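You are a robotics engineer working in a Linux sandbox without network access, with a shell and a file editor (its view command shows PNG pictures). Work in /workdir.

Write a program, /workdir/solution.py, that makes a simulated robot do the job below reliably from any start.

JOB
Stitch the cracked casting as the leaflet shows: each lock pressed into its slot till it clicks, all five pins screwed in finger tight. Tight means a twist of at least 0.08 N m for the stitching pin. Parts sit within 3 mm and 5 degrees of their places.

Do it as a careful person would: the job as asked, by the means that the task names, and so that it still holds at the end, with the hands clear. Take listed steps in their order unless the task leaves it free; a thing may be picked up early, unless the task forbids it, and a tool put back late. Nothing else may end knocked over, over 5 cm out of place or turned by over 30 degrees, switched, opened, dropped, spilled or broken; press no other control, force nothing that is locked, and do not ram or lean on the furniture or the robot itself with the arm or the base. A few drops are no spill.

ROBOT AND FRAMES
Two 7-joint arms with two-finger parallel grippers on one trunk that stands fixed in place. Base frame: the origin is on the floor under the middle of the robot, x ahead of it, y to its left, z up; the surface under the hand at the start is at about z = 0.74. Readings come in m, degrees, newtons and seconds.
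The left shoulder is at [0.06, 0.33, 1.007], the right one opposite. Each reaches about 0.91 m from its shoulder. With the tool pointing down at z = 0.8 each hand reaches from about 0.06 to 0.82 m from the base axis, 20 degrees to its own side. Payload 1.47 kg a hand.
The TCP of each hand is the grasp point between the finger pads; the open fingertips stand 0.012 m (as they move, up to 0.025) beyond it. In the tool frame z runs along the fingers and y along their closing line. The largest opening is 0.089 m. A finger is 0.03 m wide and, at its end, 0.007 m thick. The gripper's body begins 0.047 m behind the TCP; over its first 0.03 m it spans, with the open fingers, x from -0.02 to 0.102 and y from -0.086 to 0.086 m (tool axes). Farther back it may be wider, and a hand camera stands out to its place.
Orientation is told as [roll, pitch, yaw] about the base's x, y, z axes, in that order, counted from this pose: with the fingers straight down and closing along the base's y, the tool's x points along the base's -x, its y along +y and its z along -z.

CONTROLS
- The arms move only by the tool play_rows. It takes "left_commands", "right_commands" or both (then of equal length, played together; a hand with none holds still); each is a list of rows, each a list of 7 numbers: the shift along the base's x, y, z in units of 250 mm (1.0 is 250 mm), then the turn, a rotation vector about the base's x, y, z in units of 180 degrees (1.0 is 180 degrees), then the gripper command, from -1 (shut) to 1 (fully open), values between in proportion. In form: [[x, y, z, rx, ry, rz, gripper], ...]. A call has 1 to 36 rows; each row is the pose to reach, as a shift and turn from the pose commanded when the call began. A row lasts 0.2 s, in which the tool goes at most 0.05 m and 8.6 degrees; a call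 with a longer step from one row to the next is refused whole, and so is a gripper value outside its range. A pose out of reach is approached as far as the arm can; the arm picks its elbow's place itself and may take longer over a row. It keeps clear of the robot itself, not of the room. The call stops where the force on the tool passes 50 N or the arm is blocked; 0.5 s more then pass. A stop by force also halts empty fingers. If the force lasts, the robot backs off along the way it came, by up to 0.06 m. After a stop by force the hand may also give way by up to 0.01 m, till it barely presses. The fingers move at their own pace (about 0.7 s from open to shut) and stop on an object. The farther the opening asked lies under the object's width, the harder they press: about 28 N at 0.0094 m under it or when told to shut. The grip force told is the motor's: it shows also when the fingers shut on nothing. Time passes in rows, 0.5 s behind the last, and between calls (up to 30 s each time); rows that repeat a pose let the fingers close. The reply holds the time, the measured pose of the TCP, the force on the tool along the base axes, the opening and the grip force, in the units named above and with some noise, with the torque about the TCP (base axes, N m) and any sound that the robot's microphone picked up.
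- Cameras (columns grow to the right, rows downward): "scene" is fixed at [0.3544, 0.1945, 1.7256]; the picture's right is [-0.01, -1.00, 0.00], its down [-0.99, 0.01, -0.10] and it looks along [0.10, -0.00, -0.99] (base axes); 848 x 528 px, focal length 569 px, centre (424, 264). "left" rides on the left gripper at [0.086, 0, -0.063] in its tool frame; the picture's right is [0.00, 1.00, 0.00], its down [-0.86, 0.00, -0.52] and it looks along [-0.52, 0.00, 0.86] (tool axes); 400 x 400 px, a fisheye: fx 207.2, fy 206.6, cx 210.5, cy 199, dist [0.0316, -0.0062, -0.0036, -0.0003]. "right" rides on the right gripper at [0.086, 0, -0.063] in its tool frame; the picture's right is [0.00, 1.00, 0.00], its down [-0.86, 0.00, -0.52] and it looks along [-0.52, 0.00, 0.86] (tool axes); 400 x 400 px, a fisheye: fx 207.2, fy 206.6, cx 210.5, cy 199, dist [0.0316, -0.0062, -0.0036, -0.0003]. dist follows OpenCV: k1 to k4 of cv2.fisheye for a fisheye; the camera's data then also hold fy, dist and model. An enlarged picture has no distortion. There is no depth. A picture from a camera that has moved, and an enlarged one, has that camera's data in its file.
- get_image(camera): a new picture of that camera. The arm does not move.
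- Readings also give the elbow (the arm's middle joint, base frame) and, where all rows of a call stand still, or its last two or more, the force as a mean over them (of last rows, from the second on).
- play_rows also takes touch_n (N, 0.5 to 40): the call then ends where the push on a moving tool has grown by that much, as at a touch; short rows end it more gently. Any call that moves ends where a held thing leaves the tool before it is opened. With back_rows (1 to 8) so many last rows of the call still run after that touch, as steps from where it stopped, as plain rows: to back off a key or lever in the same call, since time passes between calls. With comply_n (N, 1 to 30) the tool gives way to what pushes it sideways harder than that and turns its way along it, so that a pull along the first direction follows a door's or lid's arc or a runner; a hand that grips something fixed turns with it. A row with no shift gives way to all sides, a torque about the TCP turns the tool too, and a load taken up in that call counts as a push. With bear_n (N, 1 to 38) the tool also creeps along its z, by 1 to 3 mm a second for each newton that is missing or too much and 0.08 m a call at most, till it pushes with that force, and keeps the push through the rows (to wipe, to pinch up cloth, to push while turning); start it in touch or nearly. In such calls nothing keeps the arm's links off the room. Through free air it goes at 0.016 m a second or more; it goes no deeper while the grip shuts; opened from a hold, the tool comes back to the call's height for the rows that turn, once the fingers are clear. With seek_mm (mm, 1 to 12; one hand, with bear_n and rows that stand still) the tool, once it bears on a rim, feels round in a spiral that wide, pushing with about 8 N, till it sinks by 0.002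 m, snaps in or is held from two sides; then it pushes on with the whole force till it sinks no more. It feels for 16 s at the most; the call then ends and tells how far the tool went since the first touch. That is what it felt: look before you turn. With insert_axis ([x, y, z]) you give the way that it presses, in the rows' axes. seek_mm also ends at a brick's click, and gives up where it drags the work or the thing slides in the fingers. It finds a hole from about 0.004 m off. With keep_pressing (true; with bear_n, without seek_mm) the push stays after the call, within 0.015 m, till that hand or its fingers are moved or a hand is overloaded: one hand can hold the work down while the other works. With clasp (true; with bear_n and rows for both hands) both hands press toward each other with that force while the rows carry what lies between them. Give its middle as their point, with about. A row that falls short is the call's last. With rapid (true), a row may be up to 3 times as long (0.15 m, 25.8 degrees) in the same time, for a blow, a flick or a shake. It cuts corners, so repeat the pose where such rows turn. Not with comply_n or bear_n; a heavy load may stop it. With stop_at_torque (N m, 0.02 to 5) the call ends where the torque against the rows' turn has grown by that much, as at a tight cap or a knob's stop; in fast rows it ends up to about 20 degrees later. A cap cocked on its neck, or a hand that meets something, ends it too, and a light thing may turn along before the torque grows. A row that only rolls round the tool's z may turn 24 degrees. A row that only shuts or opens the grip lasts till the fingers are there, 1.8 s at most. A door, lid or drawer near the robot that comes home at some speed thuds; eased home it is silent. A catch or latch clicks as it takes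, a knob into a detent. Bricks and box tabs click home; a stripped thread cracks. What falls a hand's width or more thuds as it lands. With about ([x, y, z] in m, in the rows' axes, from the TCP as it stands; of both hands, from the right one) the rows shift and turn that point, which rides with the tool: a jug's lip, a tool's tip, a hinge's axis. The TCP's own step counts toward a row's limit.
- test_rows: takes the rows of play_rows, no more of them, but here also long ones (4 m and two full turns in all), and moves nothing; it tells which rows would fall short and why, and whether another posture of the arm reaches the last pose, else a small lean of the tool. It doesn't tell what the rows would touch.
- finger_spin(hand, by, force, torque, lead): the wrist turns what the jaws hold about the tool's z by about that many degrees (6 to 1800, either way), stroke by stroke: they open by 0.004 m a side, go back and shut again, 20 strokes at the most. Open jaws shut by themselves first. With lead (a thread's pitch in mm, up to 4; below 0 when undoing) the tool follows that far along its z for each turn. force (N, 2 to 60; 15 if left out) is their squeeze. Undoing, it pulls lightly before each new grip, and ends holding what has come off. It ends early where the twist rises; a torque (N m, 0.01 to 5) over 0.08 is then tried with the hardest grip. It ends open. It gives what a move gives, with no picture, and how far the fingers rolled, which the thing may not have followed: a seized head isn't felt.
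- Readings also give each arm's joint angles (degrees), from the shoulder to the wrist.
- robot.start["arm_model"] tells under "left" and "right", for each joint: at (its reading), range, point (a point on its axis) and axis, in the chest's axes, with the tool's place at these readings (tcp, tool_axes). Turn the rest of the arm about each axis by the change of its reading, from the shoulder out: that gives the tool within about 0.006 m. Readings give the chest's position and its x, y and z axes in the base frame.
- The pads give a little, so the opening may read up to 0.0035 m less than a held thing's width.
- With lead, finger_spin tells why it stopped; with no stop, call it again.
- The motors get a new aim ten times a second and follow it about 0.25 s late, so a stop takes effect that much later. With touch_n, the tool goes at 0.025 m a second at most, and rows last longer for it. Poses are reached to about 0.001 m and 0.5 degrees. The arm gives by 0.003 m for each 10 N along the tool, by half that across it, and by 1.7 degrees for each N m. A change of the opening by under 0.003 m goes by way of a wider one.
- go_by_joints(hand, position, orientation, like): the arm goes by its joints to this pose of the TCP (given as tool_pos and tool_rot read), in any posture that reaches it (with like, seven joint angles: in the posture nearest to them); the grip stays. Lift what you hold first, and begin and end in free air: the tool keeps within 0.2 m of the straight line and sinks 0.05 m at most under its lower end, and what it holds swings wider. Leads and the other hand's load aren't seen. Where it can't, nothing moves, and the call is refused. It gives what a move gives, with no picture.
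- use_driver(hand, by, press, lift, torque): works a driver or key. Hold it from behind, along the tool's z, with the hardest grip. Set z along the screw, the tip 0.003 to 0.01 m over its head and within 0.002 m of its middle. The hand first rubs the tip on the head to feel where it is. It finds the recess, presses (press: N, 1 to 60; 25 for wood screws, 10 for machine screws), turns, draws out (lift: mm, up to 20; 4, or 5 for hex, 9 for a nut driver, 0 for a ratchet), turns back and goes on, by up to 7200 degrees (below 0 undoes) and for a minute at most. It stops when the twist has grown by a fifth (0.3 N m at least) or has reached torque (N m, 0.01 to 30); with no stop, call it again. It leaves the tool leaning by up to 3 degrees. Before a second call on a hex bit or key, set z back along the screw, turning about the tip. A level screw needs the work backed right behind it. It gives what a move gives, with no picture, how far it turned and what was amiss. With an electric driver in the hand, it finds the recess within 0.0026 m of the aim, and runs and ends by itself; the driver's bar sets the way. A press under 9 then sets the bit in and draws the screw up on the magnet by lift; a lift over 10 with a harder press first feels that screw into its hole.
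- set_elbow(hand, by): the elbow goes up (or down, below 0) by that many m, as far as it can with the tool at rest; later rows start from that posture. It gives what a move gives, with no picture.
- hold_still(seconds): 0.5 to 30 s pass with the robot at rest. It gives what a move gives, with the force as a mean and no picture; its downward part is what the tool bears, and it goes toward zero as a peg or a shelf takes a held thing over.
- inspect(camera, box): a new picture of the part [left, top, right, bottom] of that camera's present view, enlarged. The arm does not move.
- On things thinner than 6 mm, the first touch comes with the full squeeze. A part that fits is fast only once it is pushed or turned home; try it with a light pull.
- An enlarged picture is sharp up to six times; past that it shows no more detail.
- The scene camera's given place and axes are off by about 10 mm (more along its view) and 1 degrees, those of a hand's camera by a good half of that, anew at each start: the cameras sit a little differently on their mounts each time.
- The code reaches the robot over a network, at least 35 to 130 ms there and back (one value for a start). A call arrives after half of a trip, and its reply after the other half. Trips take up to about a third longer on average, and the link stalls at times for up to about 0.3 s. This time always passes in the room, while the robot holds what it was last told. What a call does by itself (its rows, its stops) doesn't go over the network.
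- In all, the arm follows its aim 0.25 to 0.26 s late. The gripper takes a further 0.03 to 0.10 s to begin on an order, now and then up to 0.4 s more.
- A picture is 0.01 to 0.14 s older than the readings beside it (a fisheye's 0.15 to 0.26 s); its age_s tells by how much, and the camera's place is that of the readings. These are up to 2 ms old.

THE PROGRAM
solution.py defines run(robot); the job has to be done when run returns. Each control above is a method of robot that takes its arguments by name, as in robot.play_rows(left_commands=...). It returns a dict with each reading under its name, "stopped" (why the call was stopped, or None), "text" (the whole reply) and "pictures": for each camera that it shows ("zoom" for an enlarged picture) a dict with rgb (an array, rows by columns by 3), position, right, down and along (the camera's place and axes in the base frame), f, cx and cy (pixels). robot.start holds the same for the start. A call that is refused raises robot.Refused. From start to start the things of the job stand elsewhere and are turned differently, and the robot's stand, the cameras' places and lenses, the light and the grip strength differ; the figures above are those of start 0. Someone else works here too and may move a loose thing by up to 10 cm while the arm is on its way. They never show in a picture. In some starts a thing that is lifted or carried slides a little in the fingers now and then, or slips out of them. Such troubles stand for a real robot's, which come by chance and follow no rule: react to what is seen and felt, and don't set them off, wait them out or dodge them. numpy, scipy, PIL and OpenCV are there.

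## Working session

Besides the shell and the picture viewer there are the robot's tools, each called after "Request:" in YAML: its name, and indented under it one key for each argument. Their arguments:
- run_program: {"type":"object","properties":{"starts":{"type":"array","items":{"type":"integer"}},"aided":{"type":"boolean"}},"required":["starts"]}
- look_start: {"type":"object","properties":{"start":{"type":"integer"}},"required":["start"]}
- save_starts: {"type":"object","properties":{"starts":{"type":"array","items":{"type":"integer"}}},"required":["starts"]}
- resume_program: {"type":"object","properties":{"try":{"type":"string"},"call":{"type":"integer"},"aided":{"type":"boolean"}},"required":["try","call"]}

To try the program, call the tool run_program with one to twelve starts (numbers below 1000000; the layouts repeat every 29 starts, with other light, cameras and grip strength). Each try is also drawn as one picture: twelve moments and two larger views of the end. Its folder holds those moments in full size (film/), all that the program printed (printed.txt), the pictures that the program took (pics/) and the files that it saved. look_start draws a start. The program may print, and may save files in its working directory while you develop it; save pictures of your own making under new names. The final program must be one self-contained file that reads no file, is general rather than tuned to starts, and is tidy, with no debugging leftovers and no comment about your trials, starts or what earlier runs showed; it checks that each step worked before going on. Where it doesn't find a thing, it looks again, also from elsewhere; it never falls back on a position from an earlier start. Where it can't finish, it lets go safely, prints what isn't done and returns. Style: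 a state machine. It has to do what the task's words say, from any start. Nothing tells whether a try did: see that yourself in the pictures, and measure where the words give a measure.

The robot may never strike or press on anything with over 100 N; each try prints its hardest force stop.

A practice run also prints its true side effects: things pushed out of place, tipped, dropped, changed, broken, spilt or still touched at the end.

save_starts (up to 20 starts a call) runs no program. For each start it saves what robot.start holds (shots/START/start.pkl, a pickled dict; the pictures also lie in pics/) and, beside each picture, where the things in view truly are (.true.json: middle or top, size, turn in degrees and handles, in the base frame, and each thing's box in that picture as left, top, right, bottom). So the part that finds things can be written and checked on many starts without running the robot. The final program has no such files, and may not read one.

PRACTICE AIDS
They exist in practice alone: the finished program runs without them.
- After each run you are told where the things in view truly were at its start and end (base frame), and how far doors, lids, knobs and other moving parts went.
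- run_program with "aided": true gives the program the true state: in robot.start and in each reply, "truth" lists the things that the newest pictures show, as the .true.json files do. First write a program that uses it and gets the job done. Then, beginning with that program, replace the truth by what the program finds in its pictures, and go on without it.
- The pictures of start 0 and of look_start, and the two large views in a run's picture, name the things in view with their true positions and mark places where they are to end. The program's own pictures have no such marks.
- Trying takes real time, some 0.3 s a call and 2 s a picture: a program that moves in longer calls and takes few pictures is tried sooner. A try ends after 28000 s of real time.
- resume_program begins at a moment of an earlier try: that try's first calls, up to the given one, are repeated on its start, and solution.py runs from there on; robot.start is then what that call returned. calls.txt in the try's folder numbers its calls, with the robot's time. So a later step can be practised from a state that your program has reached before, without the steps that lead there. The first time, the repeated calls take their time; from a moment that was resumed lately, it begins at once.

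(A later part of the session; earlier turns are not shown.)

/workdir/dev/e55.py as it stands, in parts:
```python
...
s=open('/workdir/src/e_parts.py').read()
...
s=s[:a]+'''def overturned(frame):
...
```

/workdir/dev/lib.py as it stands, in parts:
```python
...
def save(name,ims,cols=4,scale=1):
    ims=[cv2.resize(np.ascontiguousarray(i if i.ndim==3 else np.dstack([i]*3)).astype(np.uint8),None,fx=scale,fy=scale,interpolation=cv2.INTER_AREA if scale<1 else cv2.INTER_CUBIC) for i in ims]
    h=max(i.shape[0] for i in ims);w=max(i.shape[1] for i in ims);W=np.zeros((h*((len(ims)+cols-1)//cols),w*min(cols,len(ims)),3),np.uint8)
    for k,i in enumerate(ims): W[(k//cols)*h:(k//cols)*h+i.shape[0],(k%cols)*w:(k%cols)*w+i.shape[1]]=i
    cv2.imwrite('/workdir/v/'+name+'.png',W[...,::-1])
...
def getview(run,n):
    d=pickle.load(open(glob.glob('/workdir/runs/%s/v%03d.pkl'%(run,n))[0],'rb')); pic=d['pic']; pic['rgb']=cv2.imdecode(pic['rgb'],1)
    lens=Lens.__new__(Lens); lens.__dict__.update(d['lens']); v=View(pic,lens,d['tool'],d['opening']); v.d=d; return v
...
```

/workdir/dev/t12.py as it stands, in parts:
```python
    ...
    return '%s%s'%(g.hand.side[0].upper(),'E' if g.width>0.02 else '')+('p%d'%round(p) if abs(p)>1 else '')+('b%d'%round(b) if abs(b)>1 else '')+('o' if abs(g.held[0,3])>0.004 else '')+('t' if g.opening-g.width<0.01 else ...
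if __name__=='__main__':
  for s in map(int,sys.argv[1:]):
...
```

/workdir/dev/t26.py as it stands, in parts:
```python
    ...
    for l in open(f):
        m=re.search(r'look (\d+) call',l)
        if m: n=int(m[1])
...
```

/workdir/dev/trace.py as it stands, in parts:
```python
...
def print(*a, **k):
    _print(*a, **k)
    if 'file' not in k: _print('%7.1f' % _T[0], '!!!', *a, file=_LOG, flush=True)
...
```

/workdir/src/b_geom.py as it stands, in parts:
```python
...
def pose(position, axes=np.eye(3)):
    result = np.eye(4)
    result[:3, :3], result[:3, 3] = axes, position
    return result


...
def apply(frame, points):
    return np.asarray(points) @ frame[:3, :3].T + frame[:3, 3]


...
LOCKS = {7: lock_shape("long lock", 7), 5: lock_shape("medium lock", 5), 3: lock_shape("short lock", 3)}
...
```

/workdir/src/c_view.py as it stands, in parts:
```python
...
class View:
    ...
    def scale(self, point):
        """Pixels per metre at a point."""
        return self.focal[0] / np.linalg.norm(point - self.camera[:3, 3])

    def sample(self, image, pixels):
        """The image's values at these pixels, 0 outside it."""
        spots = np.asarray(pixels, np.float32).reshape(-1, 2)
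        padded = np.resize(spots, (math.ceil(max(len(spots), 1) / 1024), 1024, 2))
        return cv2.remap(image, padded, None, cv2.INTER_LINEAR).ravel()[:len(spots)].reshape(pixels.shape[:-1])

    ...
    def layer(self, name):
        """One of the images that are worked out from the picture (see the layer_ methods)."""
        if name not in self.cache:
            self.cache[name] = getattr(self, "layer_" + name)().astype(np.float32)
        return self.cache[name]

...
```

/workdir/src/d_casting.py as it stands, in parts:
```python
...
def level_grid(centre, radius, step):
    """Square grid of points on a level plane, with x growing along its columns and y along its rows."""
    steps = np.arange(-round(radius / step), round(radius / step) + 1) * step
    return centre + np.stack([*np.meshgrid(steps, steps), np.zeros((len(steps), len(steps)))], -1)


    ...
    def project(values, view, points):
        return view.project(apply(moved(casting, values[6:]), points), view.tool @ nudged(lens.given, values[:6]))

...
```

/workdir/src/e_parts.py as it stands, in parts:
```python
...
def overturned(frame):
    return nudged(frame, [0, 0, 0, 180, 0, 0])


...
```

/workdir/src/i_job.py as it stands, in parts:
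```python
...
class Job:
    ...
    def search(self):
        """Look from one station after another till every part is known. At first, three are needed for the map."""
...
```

```bash
cd /workdir; cat > dev/flips.py <<'EOF'
"""one line for each lift: what was truly there, grip, place"""
import sys,glob,re
for f in sorted(glob.glob('/workdir/runs/%s/log.txt'%sys.argv[1])):
    print('####',f.split('/')[-2]); line=''; st=None; n=0
    for l in open(f):
        m=re.match(r'\s*([\d.]+) == (\w+) (\w+) call (\d+)',l)
        if m:
            st=m[2]
            if st=='EXAMINE':
                print(line[:230]); line='%5.0f'%float(m[1]); n+=1
                if n>int(sys.argv[2]): break
            if st in('SET_DOWN','INSERT'): line+=place
            if st in ('PULL','PRESS'): line+=' '+st
        m=re.search(r"locate \('(\w+).*?\|(\S+) \S+ \S+\) like \S+ sup (\S+)', 'TRUE.*tilt (\d+)",l)
        if m and st=='EXAMINE': line+=' [saw %s sup %s true %s]'%(m[2],m[3],m[4])
        m=re.search(r'grip (\w)\w+ (\w+).*cost (\S+) width (\S+) open (\S+) pitch (\S+) bank (\S+)',l)
        if m and st=='EXAMINE': line+=' %s c%s w%s p%s'%(m[1],m[3],m[4],m[6])
        m=re.search(r'place (.*) cost (\S+) \((\S+ \S+) \S+\|\S+ (\S+)',l)
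        if m: place=' -> %s c%s p%s'%(m[1],m[2],m[4])
        if '!!!' in l: line+=' <<'+l.split('!!! ')[1].strip()[:40]+'>>'
        if 'heard' in l: line+=' '+re.search(r"heard: ([^'\"]*)",l)[1]
EOF
python3 dev/flips.py '018_start18' 12;  python3 dev/flips.py '018_start22' 20 | tail -8; python3 dev/flips.py '018_start15' 14
```

```text
#### 018_start18
 <<flip long lock>>
   78 [saw 180.0 sup 0.92 true 0] [saw 180.0 sup 0.83 true 0] l c47.8 w0.0760 p-35 <<PICK: the long lock has slipped out>>
  154 [saw 90.0 sup 0.95 true 90] [saw -93.3 sup 0.83 true 90] l c26.4 w0.0760 p55 -> None c12.8 p38.3
  231 [saw 90.0 sup 0.91 true 90] [saw 90.0 sup 0.79 true 90] l c35.3 w0.0160 p-0 <<CARRY: the long lock has slipped out>>
  297 [saw -90.0 sup 0.92 true 90] [saw -90.0 sup 0.88 true 90] l c24.8 w0.0760 p55 -> None c12.1 p35.0
  364 [saw 180.0 sup 0.65 true 180] [saw 180.0 sup 0.61 true 180] l c47.0 w0.0760 p55 -> None c35.3 p34.7
  452 [saw 90.0 sup 0.92 true 90] [saw 90.0 sup 0.78 true 90] l c36.2 w0.0160 p0 -> None c32.6 p0.3
  526 [saw -90.0 sup 0.93 true 90] [saw -90.0 sup 0.89 true 90] l c25.1 w0.0760 p55 -> None c11.9 p35.1
  600 [saw 180.0 sup 0.62 true 0] [saw 180.0 sup 0.59 true 0] l c48.2 w0.0760 p55 -> None c35.5 p34.6
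  698 [saw -90.0 sup 0.93 true 90] [saw -90.0 sup 0.90 true 90] l c25.0 w0.0760 p55 -> None c12.3 p35.0
  774 [saw 180.0 sup 0.68 true 180] [saw 180.0 sup 0.59 true 180] l c47.6 w0.0760 p55 -> None c35.3 p34.7
  870 [saw 90.0 sup 0.92 true 90] [saw 90.0 sup 0.87 true 90] l c29.7 w0.0760 p55 -> None c12.0 p35.0
  956 [saw 180.0 sup 0.70 true 180] [saw 180.0 sup 0.66 true 180] l c48.0 w0.0760 p55 -> None c35.7 p34.7
  161 [saw 0.0 sup 0.82 true 0] l c2.3 w0.0100 p0 -> medium lock 2 c1.1 p0.0 PRESS snap
  191 [saw 0.0 sup 0.82 true 0] l c1.4 w0.0100 p0 -> medium lock 1 c1.2 p-0.0 PRESS snap
  222 [saw 180.0 sup 0.63 true 0] [saw 180.0 sup 0.59 true 0] l c47.4 w0.0320 p55 -> None c35.2 p34.8
  320 [saw -90.0 sup 0.95 true 90] [saw -90.0 sup 0.93 true 90] l c25.1 w0.0320 p55 -> None c12.3 p35.1
  390 [saw -0.0 sup 0.85 true 180] l c1.5 w0.0100 p0 -> short lock 1 c0.9 p-0.0 PRESS <<VERIFY: short lock 1 is not fast yet, -1>> PRESS PULL -> None c60.1 p0.0
  492 [saw 180.0 sup 1.00 true 180] [saw 180.0 sup 0.82 true 180] l c46.6 w0.0320 p-35 -> None c35.8 p-55.0
  596 [saw -90.0 sup 0.76 true 90] [saw -90.0 sup 0.82 true 90] l c24.7 w0.0320 p55 -> None c12.1 p35.0
  667 [saw 0.0 sup 0.85 true 0] l c2.5 w0.0100 p0 -> short lock 2 c1.1 p0.0 PRESS snap
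#### 018_start15
 <<flip long lock>>
   89 [saw 180.0 sup 0.56 true 0] [saw 180.0 sup 0.54 true 0] l c47.4 w0.0760 p55 -> None c35.5 p35.0
  184 [saw -90.0 sup 0.69 true 90] [saw 90.0 sup 0.62 true 90] l c36.1 w0.0160 p0 -> None c32.2 p0.2
  267 [saw 90.0 sup 0.82 true 90] [saw 90.0 sup 0.65 true 90] l c35.8 w0.0160 p-0 -> None c32.1 p0.3
  342 [saw -90.0 sup 0.67 true 90] [saw -90.0 sup 0.67 true 90] l c25.1 w0.0760 p55 -> None c12.1 p35.3
  415 [saw 180.0 sup 0.54 true 180] [saw 180.0 sup 0.49 true 180] <<EXAMINE: the long lock is not where it w>>
  470 [saw 180.0 sup 0.53 true 180] [saw 180.0 sup 0.53 true 180] l c48.3 w0.0760 p55 -> None c35.7 p35.0 <<SEARCH: the left hand cannot rise>> <<SEARCH: the left hand cannot rise>> <<SEARCH: the left hand cannot rise>> <<SEARCH: 
  593 [saw 90.0 sup 0.63 true 90] <<EXAMINE: the long lock is not where it w>>
  645 [saw 90.0 sup 0.62 true 90] [saw 90.0 sup 0.54 true 90] l c30.2 w0.0760 p55 -> None c12.1 p35.0
  954 [saw 180.0 sup 0.80 true 0] [saw 180.0 sup 0.77 true 0] l c66.8 w0.0100 p45 -> None c60.1 p-45.0
 1129 [saw 180.0 sup 0.62 true 0] [saw 180.0 sup 0.62 true 0] l c47.0 w0.0760 p55 -> None c35.7 p35.3
 1302 [saw -90.0 sup 0.90 true 90] [saw 90.0 sup 0.68 true 90] l c36.4 w0.0160 p-0 -> None c32.4 p0.4
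 1462 [saw 90.0 sup 0.90 true 90] [saw 90.0 sup 0.83 true 90] l c36.2 w0.0160 p0 -> None c32.6 p-0.1
 1602 [saw -90.0 sup 0.82 true 90] [saw -90.0 sup 0.73 true 90] l c26.9 w0.0760 p55 -> None c12.4 p35.0
 1778 [saw 180.0 sup 0.80 true 180] [saw 180.0 sup 0.83 true 180] l c48.6 w0.0760 p55 -> None c35.6 p35.1
```

```bash
cd /workdir/dev; cat > t29.py <<'EOF'
from lib import *
import glob,re,sys
def step_sign(shape,F,view):
    red=np.float32(view.picture['rgb'][...,0]); size=2*round(0.0007*view.scale(F[:3,3]))+1
    lines=cv2.morphologyEx(red,cv2.MORPH_BLACKHAT,cv2.getStructuringElement(cv2.MORPH_ELLIPSE,(size,size)))
    rim=shape.top_rim
    px=view.project(apply(F,rim[:,None,:3]-np.arange(0.0004,0.0015,0.0001)[:,None]*rim[:,None,3:]))
    d=(view.sample(lines*view.layer('clear'),px)/(np.median(view.sample(red,px))+1)).max(1)
    return np.percentile(d,[60,80,90]),view.scale(F[:3,3])/1000
def cases(pat,want):
  for f in sorted(glob.glob('/workdir/runs/%s/log.txt'%pat)):
    run=f.split('/')[-2]; st=None
    for l in open(f):
        m=re.search(r'look (\d+) call',l)
        if m: n=int(m[1])
        m=re.search(r'== (\w+)',l)
        if m: st=m[1]
        m=re.search(r"locate \('([\w ]+ lock) \((\S+) (\S+) (\S+)\|(\S+) (\S+) (\S+)\) like (\S+) sup (\S+)', 'TRUE.*yaw (\S+) tilt (\d+)",l)
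        if m and want(int(m[11])) and float(m[9])>0.45:
            shape={s.name:s for s in LOCKS.values()}[m[1]]
            F=pose([float(m[i]) for i in (2,3,4)],Rotation.from_euler('xyz',[float(m[i]) for i in (5,6,7)],degrees=True).as_matrix())
            yield run,n,st,shape,F,float(m[10])
if __name__=='__main__':
    ims=[]
    for run,n,st,shape,F,_ in cases('018*',lambda t:t>170):
        if abs(F[2,2])<0.9: continue
        if F[2,2]<0: F=overturned(F)
        v=getview(run,n); d,sc=step_sign(shape,F,v)
        if run.endswith(('18','22')) and len(ims)<12 or d[1]<0.14 and run.endswith('15') and len(ims)<4:
            pts=apply(F,level_grid(np.array([0,0,0.008]),0.042,0.00016)[200:330])
            im=np.dstack([v.sample(np.float32(v.picture['rgb'][...,i]),v.project(pts)) for i in range(3)]).astype(np.uint8).copy()
            for p in shape.top_rim[::2]: im[int(round(p[1]/0.00016))+62,int(round(p[0]/0.00016))+262]=(0,255,0)
            cv2.putText(im,'%s %d %s %.2f'%(run[4:],n,st,d[1]),(3,14),0,0.45,(255,255,0),1); ims.append(im)
        print(run[9:],n,st[0],'%.2f %.1f'%(d[1],sc),end=' | ')
    save('a',ims,2,1)
EOF
python3 t29.py | cut -c1-2500
```

```text
15 45 S 0.01 2.7 | 15 45 S 0.01 2.7 | 15 46 E 0.00 2.7 | 15 47 E 0.00 2.2 | 15 49 S 0.00 2.7 | 15 49 S 0.00 2.7 | 15 50 E 0.01 2.7 | 15 51 E 0.00 2.2 | 15 63 S 0.01 2.8 | 15 64 S 0.02 2.8 | 15 69 S 0.17 2.7 | 15 70 S 0.18 2.9 | 15 201 S 0.01 2.8 | 15 202 S 0.02 2.8 | 15 208 S 0.15 2.4 | 15 208 S 0.15 2.4 | 15 225 S 0.20 2.3 | 15 226 S 0.19 2.2 | 15 231 S 0.01 3.0 | 15 231 S 0.01 3.0 | 15 234 E 0.09 3.0 | 15 235 E 0.13 2.4 | 15 243 S 0.01 2.8 | 15 244 S 0.02 2.8 | 15 249 S 0.12 2.8 | 15 249 S 0.12 2.8 | 15 266 E 0.24 2.7 | 15 292 S 0.01 2.9 | 15 293 S 0.01 2.8 | 15 308 E 0.09 3.0 | 15 332 S 0.01 2.8 | 15 332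 S 0.01 2.8 | 15 351 E 0.08 3.0 | 15 370 S 0.01 2.7 | 15 370 S 0.01 2.7 | 15 389 E 0.08 3.0 | 15 414 S 0.01 2.8 | 15 415 S 0.01 2.8 | 15 430 E 0.09 3.0 | 15 455 S 0.00 2.8 | 15 456 S 0.00 2.8 | 15 462 S 0.02 1.9 | 15 462 S 0.02 1.9 | 15 480 S 0.21 2.4 | 15 481 S 0.21 2.4 | 15 486 S 0.04 2.2 | 15 486 S 0.04 2.2 | 15 489 E 0.10 3.0 | 15 495 S 0.00 2.8 | 15 496 S 0.00 2.8 | 15 502 S 0.02 1.2 | 15 502 S 0.02 1.2 | 15 520 E 0.01 2.7 | 15 543 S 0.01 2.8 | 15 544 S 0.01 2.8 | 15 546 S 0.00 2.9 | 15 546 S 0.00 2.9 | 18 40 S 0.01 2.7 | 18 40 S 0.01 2.7 | 18 41 E 0.02 2.8 | 18 42 E 0.02 2.2 | 18 55 S 0.01 2.7 | 18 55 S 0.01 2.7 | 18 65 S 0.01 2.7 | 18 65 S 0.01 2.7 | 18 66 E 0.01 2.8 | 18 67 E 0.03 2.3 | 18 75 S 0.03 2.7 | 18 75 S 0.03 2.7 | 18 76 E 0.02 2.8 | 18 77 E 0.03 2.2 | 18 85 S 0.03 2.7 | 18 85 S 0.03 2.7 | 18 86 E 0.03 2.8 | 18 87 E 0.03 2.3 | 18 115 S 0.02 2.7 | 18 115 S 0.02 2.7 | 18 116 E 0.03 2.8 | 18 117 E 0.01 2.3 | 18 125 S 0.02 2.7 | 18 125 S 0.02 2.7 | 18 126 E 0.04 2.8 | 18 127 E 0.02 2.3 | 18 135 S 0.02 2.7 | 18 135 S 0.02 2.7 | 18 136 E 0.02 2.8 | 18 137 E 0.03 2.3 | 18 140 S 0.01 2.7 | 18 140 S 0.01 2.7 | 18 141 E 0.02 2.8 | 18 142 E 0.03 2.3 | 18 150 S 0.01 2.7 | 18 150 S 0.01 2.7 | 18 151 E 0.04 2.8 | 18 152 E 0.03 2.3 | 18 160 S 0.02 2.8 | 18 160 S 0.02 2.8 | 18 161 E 0.04 2.8 | 18 162 E 0.05 2.2 | 18 170 S 0.02 2.7 | 18 170 S 0.02 2.7 | 18 171 E 0.04 2.8 | 18 172 E 0.03 2.2 | 19 35 S 0.02 2.7 | 19 36 S 0.01 2.8 | 19 37 E 0.03 2.7 | 19 38 E 0.02 2.1 | 19 46 S 0.02 2.8 | 19 47 S 0.02 2.8 | 19 48 E 0.03 2.6 | 19 49 E 0.02 2.1 | 19 57 S 0.02 2.7 | 19 57 S 0.02 2.7 | 19 67 S 0.01 2.7 | 19 67 S 0.01 2.7 | 19 68 E 0.04 2.7 | 19 69 E 0.02 2.1 | 19 86 S 0.02 2.7 | 19 86 S 0.02 2.7 | 19 87 E 0.02 2.7 | 19 88 E 0.02 2.1 | 19 96 S 0.04 2.8 | 19 96 S 0.04 2.8 | 19 99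 S 0.02 2.7 | 19 100 S 0.02 2.7 | 19 101 E 0.02 2.7 | 19 102 E 0.01 2.1 | 19 119 S 0.
```

View /workdir/v/a.png

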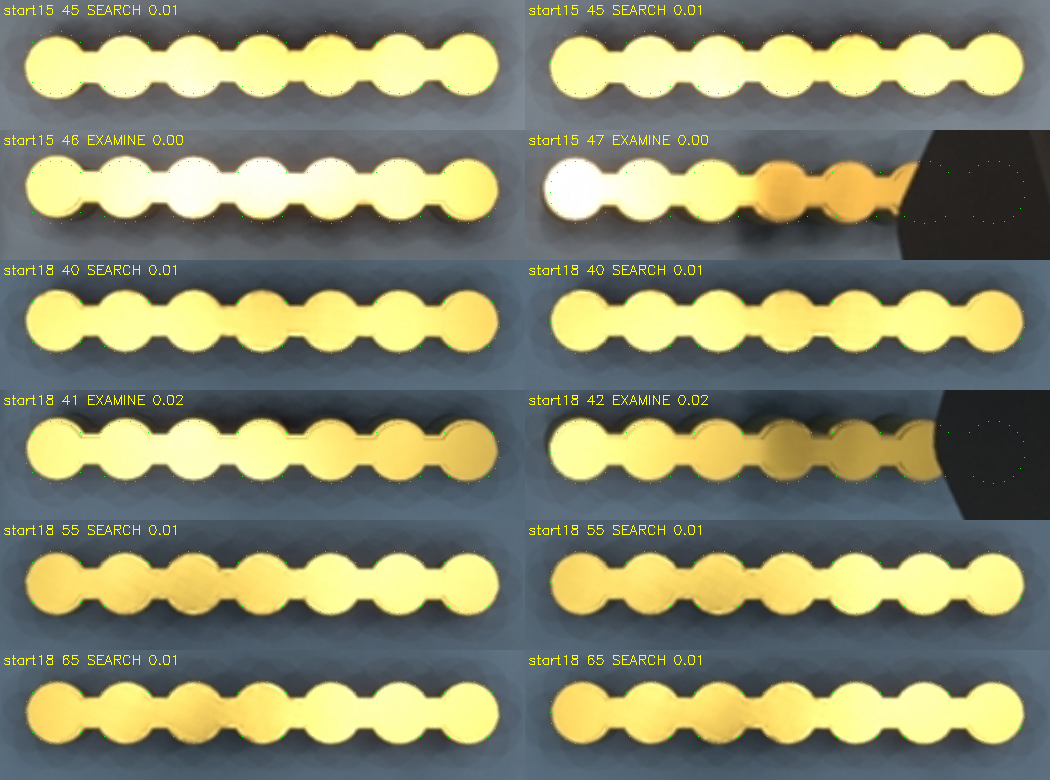

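```bash
cd /workdir; ls; wc -l src/*; ls dev; ls runs | tail -20
```

```text
dev
pics
runs
shots
solution.py
src
start0
v
    48 src/a_head.py
   235 src/b_geom.py
   240 src/c_view.py
   130 src/d_casting.py
   170 src/e_parts.py
   183 src/f_bench.py
   182 src/g_hand.py
   271 src/h_plan.py
   547 src/i_job.py
  2006 total
brief.py
build.py
cal.pk
cal0.pk
cal0.py
cal1.py
e1.py
e2.py
e3.py
e4.py
e5.py
e50.py
e51.py
e52.py
e53.py
e54.py
e55.py
e6.py
e7.py
edit.py
flips.py
ins.py
lib.py
m1.py
mkx.py
mont.py
reg.py
seeks.py
show.py
slides.py
t1.py
t10.py
t11.py
t12.py
t13.py
t14.py
t15.py
t16.py
t17.py
t18.py
t19.py
t2.py
t20.py
t21.py
t22.py
t23.py
t24.py
t25.py
t26.py
t27.py
t28.py
t29.py
t3.py
t4.py
t5.py
t6.py
t6b.py
t7.py
t8.py
t9.py
trace.py
x1.py
x2.py
x3.py
xlib.py
xlib2.py
015_start6
015_start7
015_start9
016_start11
016_start12
016_start13
016_start15
016_start16
016_start17
016_start20
016_start21
016_start28
016_start4
016_start8
016_start9
017_start16
018_start15
018_start18
018_start19
018_start22
```

```bash
cd /workdir; cat src/a_head.py src/b_geom.py src/c_view.py
```

```text
"""Stitch a cracked casting: press in six locks, then screw in five pins finger tight.

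Everything is found with the hand cameras, which are first calibrated on the casting.
Lengths are in metres and angles in degrees; a pose is a 4 x 4 matrix in the base frame.
"""
import math
from collections import Counter, namedtuple
from enum import Enum, auto
from functools import lru_cache
from itertools import compress, product

import cv2
import numpy as np
from scipy import ndimage
from scipy.optimize import least_squares
from scipy.spatial.transform import Rotation

TABLE = 0.74
SHOULDER = (0.06, 0.33, 1.007)
ARM_LENGTH, WRIST_BACK, WRIST_OFFSET = 0.649, 0.247, 0.076
ROLL_LIMIT = 165.0  # of the last joint
PLAIN_POSTURE = [0, -20, 0, 130, 0, 70, 0]  # joint angles with the elbow up and the wrist bent down
ARM_GIVE = (0.00015, 0.00015, 0.0003)  # m per N with the tool upright
ROW_SHIFT, ROW_TURN, ROW_ROLL, ROWS_MAX = 0.043, 7.5, 23.0, 36
OPENING_MAX, FINGER_HALF_WIDTH = 0.089, 0.015
HOVER = 0.065  # how far over a grip the hand looks at a part

# The casting's frame lies in the middle of its top, with x along the slots.
CASTING_HEIGHT = 0.026
PLATE_HALF = (0.058, 0.130)
LUGS_HALF = (0.072, 0.105, 0.005)
SLOTS = ((7, -0.004, 0.063), (7, -0.002, 0.021), (5, -0.011, 0.105),  # lobes, x, y in the leaflet's order
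         (5, 0.011, -0.021), (3, 0.006, -0.063), (3, 0.004, -0.105))
HOLES = ((-0.007, 0.084), (-0.004, 0.042), (0.005, 0.0), (0.010, -0.042), (0.004, -0.084))
SLOT_RADIUS, SLOT_DEPTH = 0.0053, 0.009
HOLE_RADIUS, HOLE_MOUTH = 0.0048, 0.005  # a pin drops so far before its thread takes

LOBE_RADIUS, LOBE_PITCH, WEB_HALF, LOCK_HEIGHT = 0.005, 0.011, 0.002, 0.016
LEAD_IN = 0.001  # the height of the narrower step along a lock's bottom
PIN_TIP = 0.031  # from the middle of a pin's head to its tip
HEAD_HALF, HEAD_FLATS = 0.0075, 0.0125
THREAD_PITCH, THREAD_TRAVEL = 0.0015, 0.009
TIGHT_TORQUE = 0.15  # N m: well over the 0.08 asked for, and still within what fingers pass on
TROUBLES_MAX = 50

MAT_BLUE = 0.17  # (blue - red) / (blue + red) of the mat
RACK_HALF = (0.084, 0.040, 0.009)
LEAFLET_SLOPE, LEAFLET_FACE, LEAFLET_HALF_WIDTH = 65.0, 0.30, 0.21


# ---------------------------------------------------------------------------- geometry

UP = np.array([0.0, 0.0, 1.0])
TOOL_DOWN = np.diag([-1.0, 1.0, -1.0])


def turn(vector):
    """Rotation matrix of a rotation vector in degrees."""
    return Rotation.from_rotvec(vector, degrees=True).as_matrix()


def turn_between(start, end):
    """Rotation vector (base axes, degrees) that takes one pose's axes to another's."""
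    return Rotation.from_matrix(end[:3, :3] @ start[:3, :3].T).as_rotvec(degrees=True)


def pose(position, axes=np.eye(3)):
    result = np.eye(4)
    result[:3, :3], result[:3, 3] = axes, position
    return result


def inverse(frame):
    return pose(-frame[:3, 3] @ frame[:3, :3], frame[:3, :3].T)


def shifted(frame, shift):
    return pose(frame[:3, 3] + shift, frame[:3, :3])


def moved(frame, change):
    """The pose after a shift (change[:3]) and a turn (change[3:]) in base axes."""
    return pose(frame[:3, 3] + change[:3], turn(change[3:6]) @ frame[:3, :3])


def nudged(frame, change):
    """The pose after a shift (change[:3]) and a turn (change[3:]) in its own axes."""
    return frame @ pose(change[:3], turn(change[3:6]))


def apply(frame, points):
    return np.asarray(points) @ frame[:3, :3].T + frame[:3, 3]


def unit(vector):
    return vector / np.maximum(np.linalg.norm(vector, axis=-1, keepdims=True), 1e-12)


def distance(a, b):
    """Distance between the origins of two poses."""
    return float(np.linalg.norm(a[:3, 3] - b[:3, 3]))


def heading(vector):
    return math.degrees(math.atan2(vector[1], vector[0]))


def wrap(angle, period=360.0):
    return (angle + period / 2) % period - period / 2


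def angle_between(a, b):
    return math.degrees(math.acos(np.clip(unit(a) @ unit(b), -1, 1)))


def tool_axes(yaw, pitch=0.0, bank=0.0):
    """Tool axes. A pitch above 0 lifts the camera's side; the bank is the slope of the closing line."""
    return Rotation.from_euler("yxz", [pitch, bank, yaw], degrees=True).as_matrix() @ TOOL_DOWN


def tool_yaw(tool):
    return heading(tool[:3, 1]) - 90.0


def tool_lean(tool):
    return angle_between(tool[:3, 2], -UP)


def ring(radius, z, count=24, x=0.0, phase=0.0):
    a = np.radians(phase + np.arange(count) * 360.0 / count)
    return np.c_[x + radius * np.cos(a), radius * np.sin(a), np.full(count, z)]


def corners(xs, ys, zs):
    return np.array(list(product(xs, ys, zs)), float)


def grid(radius, step):
    """Level offsets that fill a disc."""
    steps = np.arange(-int(radius / step), int(radius / step) + 1) * step
    offsets = corners(steps, steps, [0.0])
    return offsets[np.linalg.norm(offsets, axis=1) <= radius]


class Box(namedtuple("Box", "frame half")):
    def distances(self, points):
        """Distance of each point from the box, below 0 inside it."""
        beyond = np.abs((points - self.frame[:3, 3]) @ self.frame[:3, :3]) - self.half
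        return np.linalg.norm(np.maximum(beyond, 0), axis=-1) + np.minimum(beyond.max(-1), 0)

    @property
    def top(self):
        return self.frame[2, 3] + np.abs(self.frame[2, :3]) @ self.half

    def spans(self, points, margin=0.0):
        """Whether each point lies over or under this level box."""
        return np.all(np.abs((points - self.frame[:3, 3]) @ self.frame[:3, :2]) < np.add(self.half[:2], margin), -1)


# ---------------------------------------------------------------------------- shapes

def fingertip(opening):
    """How far the fingertips stand beyond the TCP."""
    return float(np.interp(opening, [0, 0.03, 0.045, 0.06, 0.075, 0.089],
                           [0.0245, 0.0243, 0.023, 0.0208, 0.0168, 0.012]))


def taper(front, back, spacing):
    """Points on the skin of a block between two rectangles, each given as (xs, ys, z)."""
    ends = np.array([corners(xs, ys, [z]).reshape(2, 2, 3) for xs, ys, z in (front, back)])
    for axis in range(3):
        count = math.ceil(np.linalg.norm(np.diff(ends, axis=axis), axis=-1).max() / spacing) + 1
        ends = np.linspace(ends.take(0, axis), ends.take(1, axis), count, axis=axis)
    skin = np.ones(ends.shape[:3], bool)
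    skin[1:-1, 1:-1, 1:-1] = False
    return ends[skin]


@lru_cache(maxsize=None)
def gripper_pieces(opening_mm):
    """The gripper as convex pieces (tool axes): those of the fingers, and those behind them."""
    inner, tip = opening_mm / 2000, fingertip(opening_mm / 1000)
    knuckle_y = np.interp(opening_mm, [0, 12, 30, 60, 89], [0.052, 0.057, 0.065, 0.077, 0.086])
    knuckle_z = np.interp(opening_mm, [0, 12, 30, 60, 89], [-0.032, -0.035, -0.042, -0.051, -0.064])
    pad, plate, link = (-FINGER_HALF_WIDTH, FINGER_HALF_WIDTH), (-0.011, 0.011), (-0.014, 0.014)
    finger = [taper((pad, (inner, inner + 0.007), tip), (pad, (inner, inner + 0.007), tip - 0.045), 0.004),
              taper((plate, (inner + 0.007, inner + 0.014), tip - 0.011),
                    (plate, (inner + 0.007, inner + 0.014), tip - 0.045), 0.007)]
    linkage = [taper((link, (inner + 0.002, inner + 0.020), tip - 0.036),
                     (link, (min(inner, 0.03), knuckle_y), knuckle_z), 0.009),
               taper((link, (0.03, knuckle_y), knuckle_z), (link, (0.03, 0.05), -0.095), 0.012)]
    body = [taper(((-0.025, 0.025), (-0.05, 0.05), -0.044), ((-0.038, 0.038), (-0.047, 0.047), -0.145), 0.013),
            taper(((-0.058, -0.03), (-0.022, 0.022), -0.076), ((-0.058, -0.03), (-0.022, 0.022), -0.12), 0.013),
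            taper(((0.073, 0.098), (-0.014, 0.014), -0.063), ((0.06, 0.108), (-0.014, 0.014), -0.09), 0.012),
            taper(((-0.045, 0.045), (-0.045, 0.045), -0.145), ((-0.06, 0.06), (-0.06, 0.06), -0.30), 0.03)]
    return finger + [p * [1, -1, 1] for p in finger], body + linkage + [p * [1, -1, 1] for p in linkage]


class Shape:
    """A kind of part: its convex pieces, the rim of its bright top if any, and the ways it can come to rest."""

    def __init__(self, name, pieces, top_rim, upright, toppled):
        self.name, self.pieces, self.top_rim = name, pieces, top_rim
        self.colour = "steel" if name == "pin" else "gold"
        self.skin = np.vstack(pieces)
        self.upright = upright
        self.rests = upright + toppled
        low, high = self.skin.min(0), self.skin.max(0)
        self.middle, self.half = (low + high) / 2, (high - low) / 2
        self.foot, self.radius = np.array([0, 0, low[2]]), float(np.linalg.norm(self.half))

    def rest_height(self, axes):
        """Height of the origin over the surface that the part rests on."""
        return -float((self.skin @ axes[2]).min())

    def box(self, frame):
        return Box(frame @ pose(self.middle), self.half)


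def lobe_places(lobes):
    return (np.arange(lobes) - (lobes - 1) / 2) * LOBE_PITCH


def lobed_rim(lobes, radius, centre):
    """Points on the level rim of a row of lobes, beside their outward directions."""
    around, rim = ring(1.0, 0.0, 36), []
    for i, offset in enumerate(lobe_places(lobes)):
        ends = ((i == 0) & (around[:, 0] < 0.5)) | ((i == lobes - 1) & (around[:, 0] > -0.5))
        outward = around[(np.abs(around[:, 1]) > 0.62) | ends]
        rim.append(np.c_[np.add(centre, [offset, 0, 0]) + radius * outward, outward])
    return np.vstack(rim)


def lock_shape(name, lobes):
    """A lock, with its origin in its middle and x along it."""
    xs, top = lobe_places(lobes), LOCK_HEIGHT / 2
    profile = ((LOBE_RADIUS - LEAD_IN / 2, -top), (LOBE_RADIUS, LEAD_IN - top), (LOBE_RADIUS, top))
    pieces = [np.vstack([ring(radius, z, 20, x) for radius, z in profile]) for x in xs]
    pieces.append(corners(xs[[0, -1]], (-WEB_HALF, WEB_HALF), (-top, top)))
    upright = [turn([0, 0, yaw]) for yaw in range(0, 180, 10)]
    toppled = [axes @ turn([90, 0, 0]) for axes in upright]
    return Shape(name, pieces, lobed_rim(lobes, LOBE_RADIUS, [0, 0, top]), upright, toppled)


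def pin_shape():
    """A pin, with its origin in the middle of its head, z towards its top and y across two flats."""
    corner = HEAD_FLATS / math.sqrt(3)
    profiles = ([(0.004, 0.0), (0.0044, 0.001), (0.005, 0.0187), (0.0029, 0.0203)], [(0.0029, 0.02), (0.0029, 0.024)])
    pieces = [np.vstack([ring(radius, z - PIN_TIP, 20) for radius, z in profile]) for profile in profiles]
    pieces.append(np.vstack([ring(corner, -HEAD_HALF, 6), ring(corner, HEAD_HALF, 6)]))
    toppled = [turn([0, 0, yaw]) @ turn([lean, 0, 0])
               for lean, step in ((30, 30), (58, 20), (90, 15)) for yaw in range(0, 360, step)]
    return Shape("pin", pieces, None, [np.eye(3)], toppled)


LOCKS = {7: lock_shape("long lock", 7), 5: lock_shape("medium lock", 5), 3: lock_shape("short lock", 3)}
PIN = pin_shape()


class Seat(namedtuple("Seat", "name shape x y")):
    """A slot or a hole of the casting."""

    @property
    def rim(self):
        lobes, radius = (1, HOLE_RADIUS) if self.shape is PIN else (len(self.shape.pieces) - 1, SLOT_RADIUS)
        return lobed_rim(lobes, radius, [self.x, self.y, 0])

    @property
    def depth(self):
        """How deep a part goes in before it has to be pressed or screwed."""
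        return HOLE_MOUTH if self.shape is PIN else SLOT_DEPTH

    @property
    def home_depth(self):
        return self.depth + THREAD_TRAVEL * (self.shape is PIN)

    def frame(self, casting, depth):
        """The pose of its part when that is so deep in it."""
        return casting @ pose([self.x, self.y, self.shape.rest_height(np.eye(3)) - depth])


SEATS = ([Seat(f"{LOCKS[lobes].name} {i % 2 + 1}", LOCKS[lobes], x, y) for i, (lobes, x, y) in enumerate(SLOTS)]
         + [Seat(f"pin {i + 1}", PIN, x, y) for i, (x, y) in enumerate(HOLES)])


# ---------------------------------------------------------------------------- pictures

def background(image, size):
    """An image less all that is smaller than size (pixels)."""
    step = max(size // 8, 1)
    coarse = ndimage.median_filter(image[step // 2::step, step // 2::step], 2 * size // step + 1, mode="mirror")
    return cv2.resize(coarse, image.shape[::-1])


class Lens:
    """What is known of a hand's camera: its pose on the tool, the doubt in that, and its colour balance."""

    def __init__(self, picture, tool):
        axes = Rotation.from_matrix(np.c_[picture["right"], picture["down"], picture["along"]]).as_matrix()
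        self.given = self.mount = inverse(tool) @ pose(picture["position"], axes)
        self.doubt, self.gains, self.calibrated = 0.012, np.ones(3), False


class View:
    """A picture of a hand's camera, taken with the tool at this pose and the fingers this far apart."""

    def __init__(self, picture, lens, tool, opening):
        self.picture, self.lens, self.tool, self.opening = picture, lens, tool, opening
        self.focal = np.array([picture["f"], picture.get("fy", picture["f"])], float)
        self.centre = np.array([picture["cx"], picture["cy"]], float) - 0.5
        self.dist = picture.get("dist")
        self.cache = {}

    @property
    def camera(self):
        return self.tool @ self.lens.mount

    def project(self, points, camera=None):
        camera = self.camera if camera is None else camera
        local = (np.asarray(points) - camera[:3, 3]) @ camera[:3, :3]
        if self.dist is None:
            return local[..., :2] / np.maximum(local[..., 2:], 1e-3) * self.focal + self.centre
        off_axis = np.hypot(local[..., :1], local[..., 1:2]) + 1e-12
        theta = np.minimum(np.arctan2(off_axis, local[..., 2:]), 1.5)
        return local[..., :2] * (self.bend(theta) / off_axis) * self.focal + self.centre

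    def bend(self, theta):
        return theta * np.polyval([*self.dist[::-1], 1.0], theta * theta)

    def scale(self, point):
        """Pixels per metre at a point."""
        return self.focal[0] / np.linalg.norm(point - self.camera[:3, 3])

    def sample(self, image, pixels):
        """The image's values at these pixels, 0 outside it."""
        spots = np.asarray(pixels, np.float32).reshape(-1, 2)
        padded = np.resize(spots, (math.ceil(max(len(spots), 1) / 1024), 1024, 2))
        return cv2.remap(image, padded, None, cv2.INTER_LINEAR).ravel()[:len(spots)].reshape(pixels.shape[:-1])

    def cover(self, pieces, frame):
        """Mask of the pixels that convex pieces cover."""
        mask, camera = np.zeros(self.picture["rgb"].shape[:2], np.uint8), self.camera
        for piece in pieces:
            points = apply(frame, piece)
            points = points[(points - camera[:3, 3]) @ camera[:3, 2] > 0.01]
            if len(points) > 2:
                hull = cv2.convexHull((16 * self.project(points)).round().astype(np.int32))
                cv2.fillConvexPoly(mask, hull, 1, shift=4)
        return mask

    def layer(self, name):
        """One of the images that are worked out from the picture (see the layer_ methods)."""
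        if name not in self.cache:
            self.cache[name] = getattr(self, "layer_" + name)().astype(np.float32)
        return self.cache[name]

    def layer_rgb(self):
        smooth = cv2.GaussianBlur(np.float32(self.picture["rgb"]), (0, 0), 1.0 if self.dist is None else 0.6)
        return np.moveaxis(smooth * self.lens.gains, 2, 0)

    def layer_clear(self):
        """1 where the picture shows the room, 0 on the robot's own hand and outside the lens."""
        fingers, behind = gripper_pieces(round(1000 * self.opening))
        hidden = self.cover(fingers + behind[:1] + behind[4:], self.tool)
        if self.dist is not None:
            rows, columns = np.indices(hidden.shape)
            hidden[np.hypot(columns - self.centre[0], rows - self.centre[1]) > 1.02 * self.focal[0]] = 1
        rim = 2 * math.ceil(self.lens.doubt * self.focal[0] / 0.11) + 1
        return 1 - cv2.dilate(hidden, np.ones((rim, rim), np.uint8), borderValue=1)

    def layer_blue(self):
        r, _, b = self.layer("rgb")
        return (b - r) / (b + r + 10)

    def layer_red(self):
        r, g, _ = self.layer("rgb")
        return (r - g) / (r + g + 10)

    def layer_slot_edge(self):
        green = self.layer("rgb")[1]
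        return -green / max(np.percentile(green, 75), 20.0)

    def layer_glare(self):
        """1 where the light is mirrored so brightly that gold looks white, down to -1."""
        return np.clip((self.layer("rgb")[:2].min(0) - 215) / 25, -1, 1)

    def layer_gold_edge(self):
        r, g, b = self.layer("rgb")
        return np.maximum((np.minimum(r, 1.25 * g) - b) / (0.5 * (r + b) + 60), 0.8 * self.layer("glare") - 0.4)

    def layer_steel_edge(self):
        return -np.log(self.layer("rgb").max(0) + 12)

    def layer_mat(self):
        """1 where a pixel looks like the mat, down to -1 where it does not; so too the next layers."""
        return np.clip(4 * self.layer("blue") / MAT_BLUE - 2.2, -1, 1)

    def layer_wood(self):
        return np.clip((-0.1 - self.layer("blue")) / 0.1, -1, 1)

    def layer_gold(self):
        warm = (-0.07 - self.layer("blue")) / 0.08
        yellow = (0.155 - self.layer("red")) / 0.025
        return self.evidence(np.maximum(np.minimum(warm, yellow), 0.65 * self.layer("glare") - 0.35))

    def layer_steel(self):
        brightest, blue = self.layer("rgb").max(0), self.layer("blue")
        size = 2 * round(0.012 * self.focal[0] / (self.camera[2, 3] - TABLE)) + 1
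        around = cv2.morphologyEx(brightest, cv2.MORPH_CLOSE, np.ones((size, size), np.uint8))
        unlike = MAT_BLUE - blue
        if self.dist is None:
            around = np.minimum(around, 1.2 * background(brightest, size))
            unlike = np.abs(blue - background(blue, size))
        light = brightest / (around + 1)
        neutral = np.minimum(blue + 0.10, 0.09 - self.layer("red")) / 0.04
        dark = ((0.5 if self.dist is None else 0.62) - light) / 0.1
        grey = np.minimum((unlike - 0.32 * MAT_BLUE) / 0.03, (0.85 - light) / 0.1)
        return self.evidence(np.minimum(np.maximum(dark, grey), neutral))

    def evidence(self, likeness):
        """Only the bare mat rules a part out in full: any other thing might hide it."""
        return np.clip(likeness, -0.75 - 0.25 * self.layer("mat"), 1) * self.layer("clear")


class Outline(namedtuple("Outline", "view points normals where layer least")):
    """Points of a model's outline (model axes) near the place where, with their outward normals in one view."""

    def edges(self, pixels, reach):
        """Offset along each normal to the best edge within reach (pixels), and its weight."""
        step = max(0.5, reach / 12)
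        span, count = math.ceil(max(1.0, step) / step), math.ceil(reach / step)
        offsets = np.arange(-count - span - 1, count + span + 2) * step
        spots = np.clip(pixels[:, None] + offsets[:, None] * self.normals[:, None],
                        0, np.array(self.view.layer("clear").shape[::-1]) - 1)
        profile = self.view.sample(self.view.layer(self.layer), spots)
        drop, offsets = profile[:, :-2 * span] - profile[:, 2 * span:], offsets[span + 1:-span - 1]
        before, middle, after = drop[:, :-2], drop[:, 1:-1], drop[:, 2:]
        peak = (middle >= before) & (middle > after) & (middle > 0)
        merit = np.where(peak, middle * np.exp(-0.5 * (offsets / reach) ** 2), 0)
        rows, best = np.arange(len(pixels)), merit.argmax(1)
        a, b, c = before[rows, best], middle[rows, best], after[rows, best]
        found = offsets[best] + step * 0.5 * (a - c) / np.minimum(a - 2 * b + c, -1e-9)
        weight = np.clip(b / self.least - 0.5, 0, 1) * (merit[rows, best] > 0)
        return np.where(weight > 0, found, 0.0), weight


def rim_outline(view, frame, rim):
    """Outline of a rim on the top of a thing at this pose."""
    points, outward = np.hsplit(rim, 2)
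    pixels = view.project(apply(frame, points))
    along = view.project(apply(frame, points + 1e-4 * np.cross(UP, outward))) - pixels
    normals = unit(np.c_[-along[:, 1], along[:, 0]])
    seen = view.sample(view.layer("clear"), pixels) > 0.9
    return Outline(view, points[seen], normals[seen], frame[:3, 3], "slot_edge", 0.08)


def silhouette(view, shape, frame, above=-1.0):
    """Outline of a part at this pose, as far as it is higher than above."""
    hulls = []
    for piece in shape.pieces:
        pixels = view.project(apply(frame, piece))
        order = cv2.convexHull(pixels.astype(np.float32), returnPoints=False)[:, 0]
        sides = np.roll(pixels[order], -1, 0) - pixels[order]
        hulls.append((piece[order], pixels[order], sides, unit(np.c_[sides[:, 1], -sides[:, 0]])))
    gap = max(0.0006 * view.scale(frame[:3, 3]), 0.7)
    points, normals = [], []
    for i, (vertices, pixels, sides, outward) in enumerate(hulls):
        run = np.r_[0, np.cumsum(np.linalg.norm(sides, axis=1))]
        at = np.arange(gap / 2, run[-1], gap)
        side = np.searchsorted(run, at, "right") - 1
        share = ((at - run[side]) / (run[side + 1] - run[side]))[:, None]
        spots = pixels[side] + share * sides[side]
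        on_model = vertices[side] + share * (np.roll(vertices, -1, 0) - vertices)[side]
        keep = (view.sample(view.layer("clear"), spots) > 0.9) & (apply(frame, on_model)[:, 2] > above)
        for j, (_, other, _, other_outward) in enumerate(hulls):
            if j != i:
                keep &= (spots @ other_outward.T - np.sum(other * other_outward, 1)).max(1) > 0.3
        points.append(on_model[keep])
        normals.append(outward[side][keep])
    if shape.top_rim is not None and frame[2, 2] > 0.7:
        top = rim_outline(view, frame, shape.top_rim)
        points.append(top.points)
        normals.append(top.normals)
    return Outline(view, np.vstack(points), np.vstack(normals), frame[:3, 3], shape.colour + "_edge", 0.06)


def fit_edges(outlines_of, pixels_of, spread, reaches, start=None):
    """Fit parameters so that model outlines lie on the pictures' edges, looking ever less far for them.

    spread is how far from 0 each parameter is believed to be (0 holds it). Returns the
    parameters and, for each outline, the share of its points that lie on an edge.
    """
    spread = np.array(spread, float)
    values, free = np.zeros(len(spread)) if start is None else np.array(start), np.flatnonzero(spread)
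    for reach in reaches:
        slopes, gaps, weights = [], [], []
        for outline in outlines_of(values):
            if len(outline.points) >= 8:
                pixels, scale = pixels_of(values, outline), outline.view.scale(outline.where)
                offsets, weight = outline.edges(pixels, max(reach * scale, 1.5))
                trials = [values + 0.01 * spread * (np.arange(len(spread)) == i) for i in free]
                slopes.append(np.array([np.sum((pixels_of(trial, outline) - pixels) * outline.normals, 1)
                                        for trial in trials]).T / (0.01 * scale))
                gaps.append(offsets / scale)
                weights.append(weight)
        if not slopes:
            break
        slopes, gaps, weights = np.vstack(slopes), np.concatenate(gaps), np.concatenate(weights)
        step = np.zeros(len(free))
        for softness in (1.0, 0.5, 0.25, 0.15, 0.15):
            trust = weights / (1 + ((gaps - slopes @ step) / (softness * reach)) ** 2) / (0.6 * reach) ** 2
            step = np.linalg.solve(slopes.T @ (slopes * trust[:, None]) + np.eye(len(free)),
                                   slopes.T @ (gaps * trust) - values[free] / spread[free])
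        values[free] += step * spread[free]
    support = []
    for outline in outlines_of(values):
        if len(outline.points) < 8:
            support.append(0.0)
            continue
        tolerance = max(0.0004 * outline.view.scale(outline.where), 0.7)
        offsets, weight = outline.edges(pixels_of(values, outline), 3 * tolerance)
        support.append(float(np.mean(weight * (np.abs(offsets) < tolerance))))
    return values, support
```

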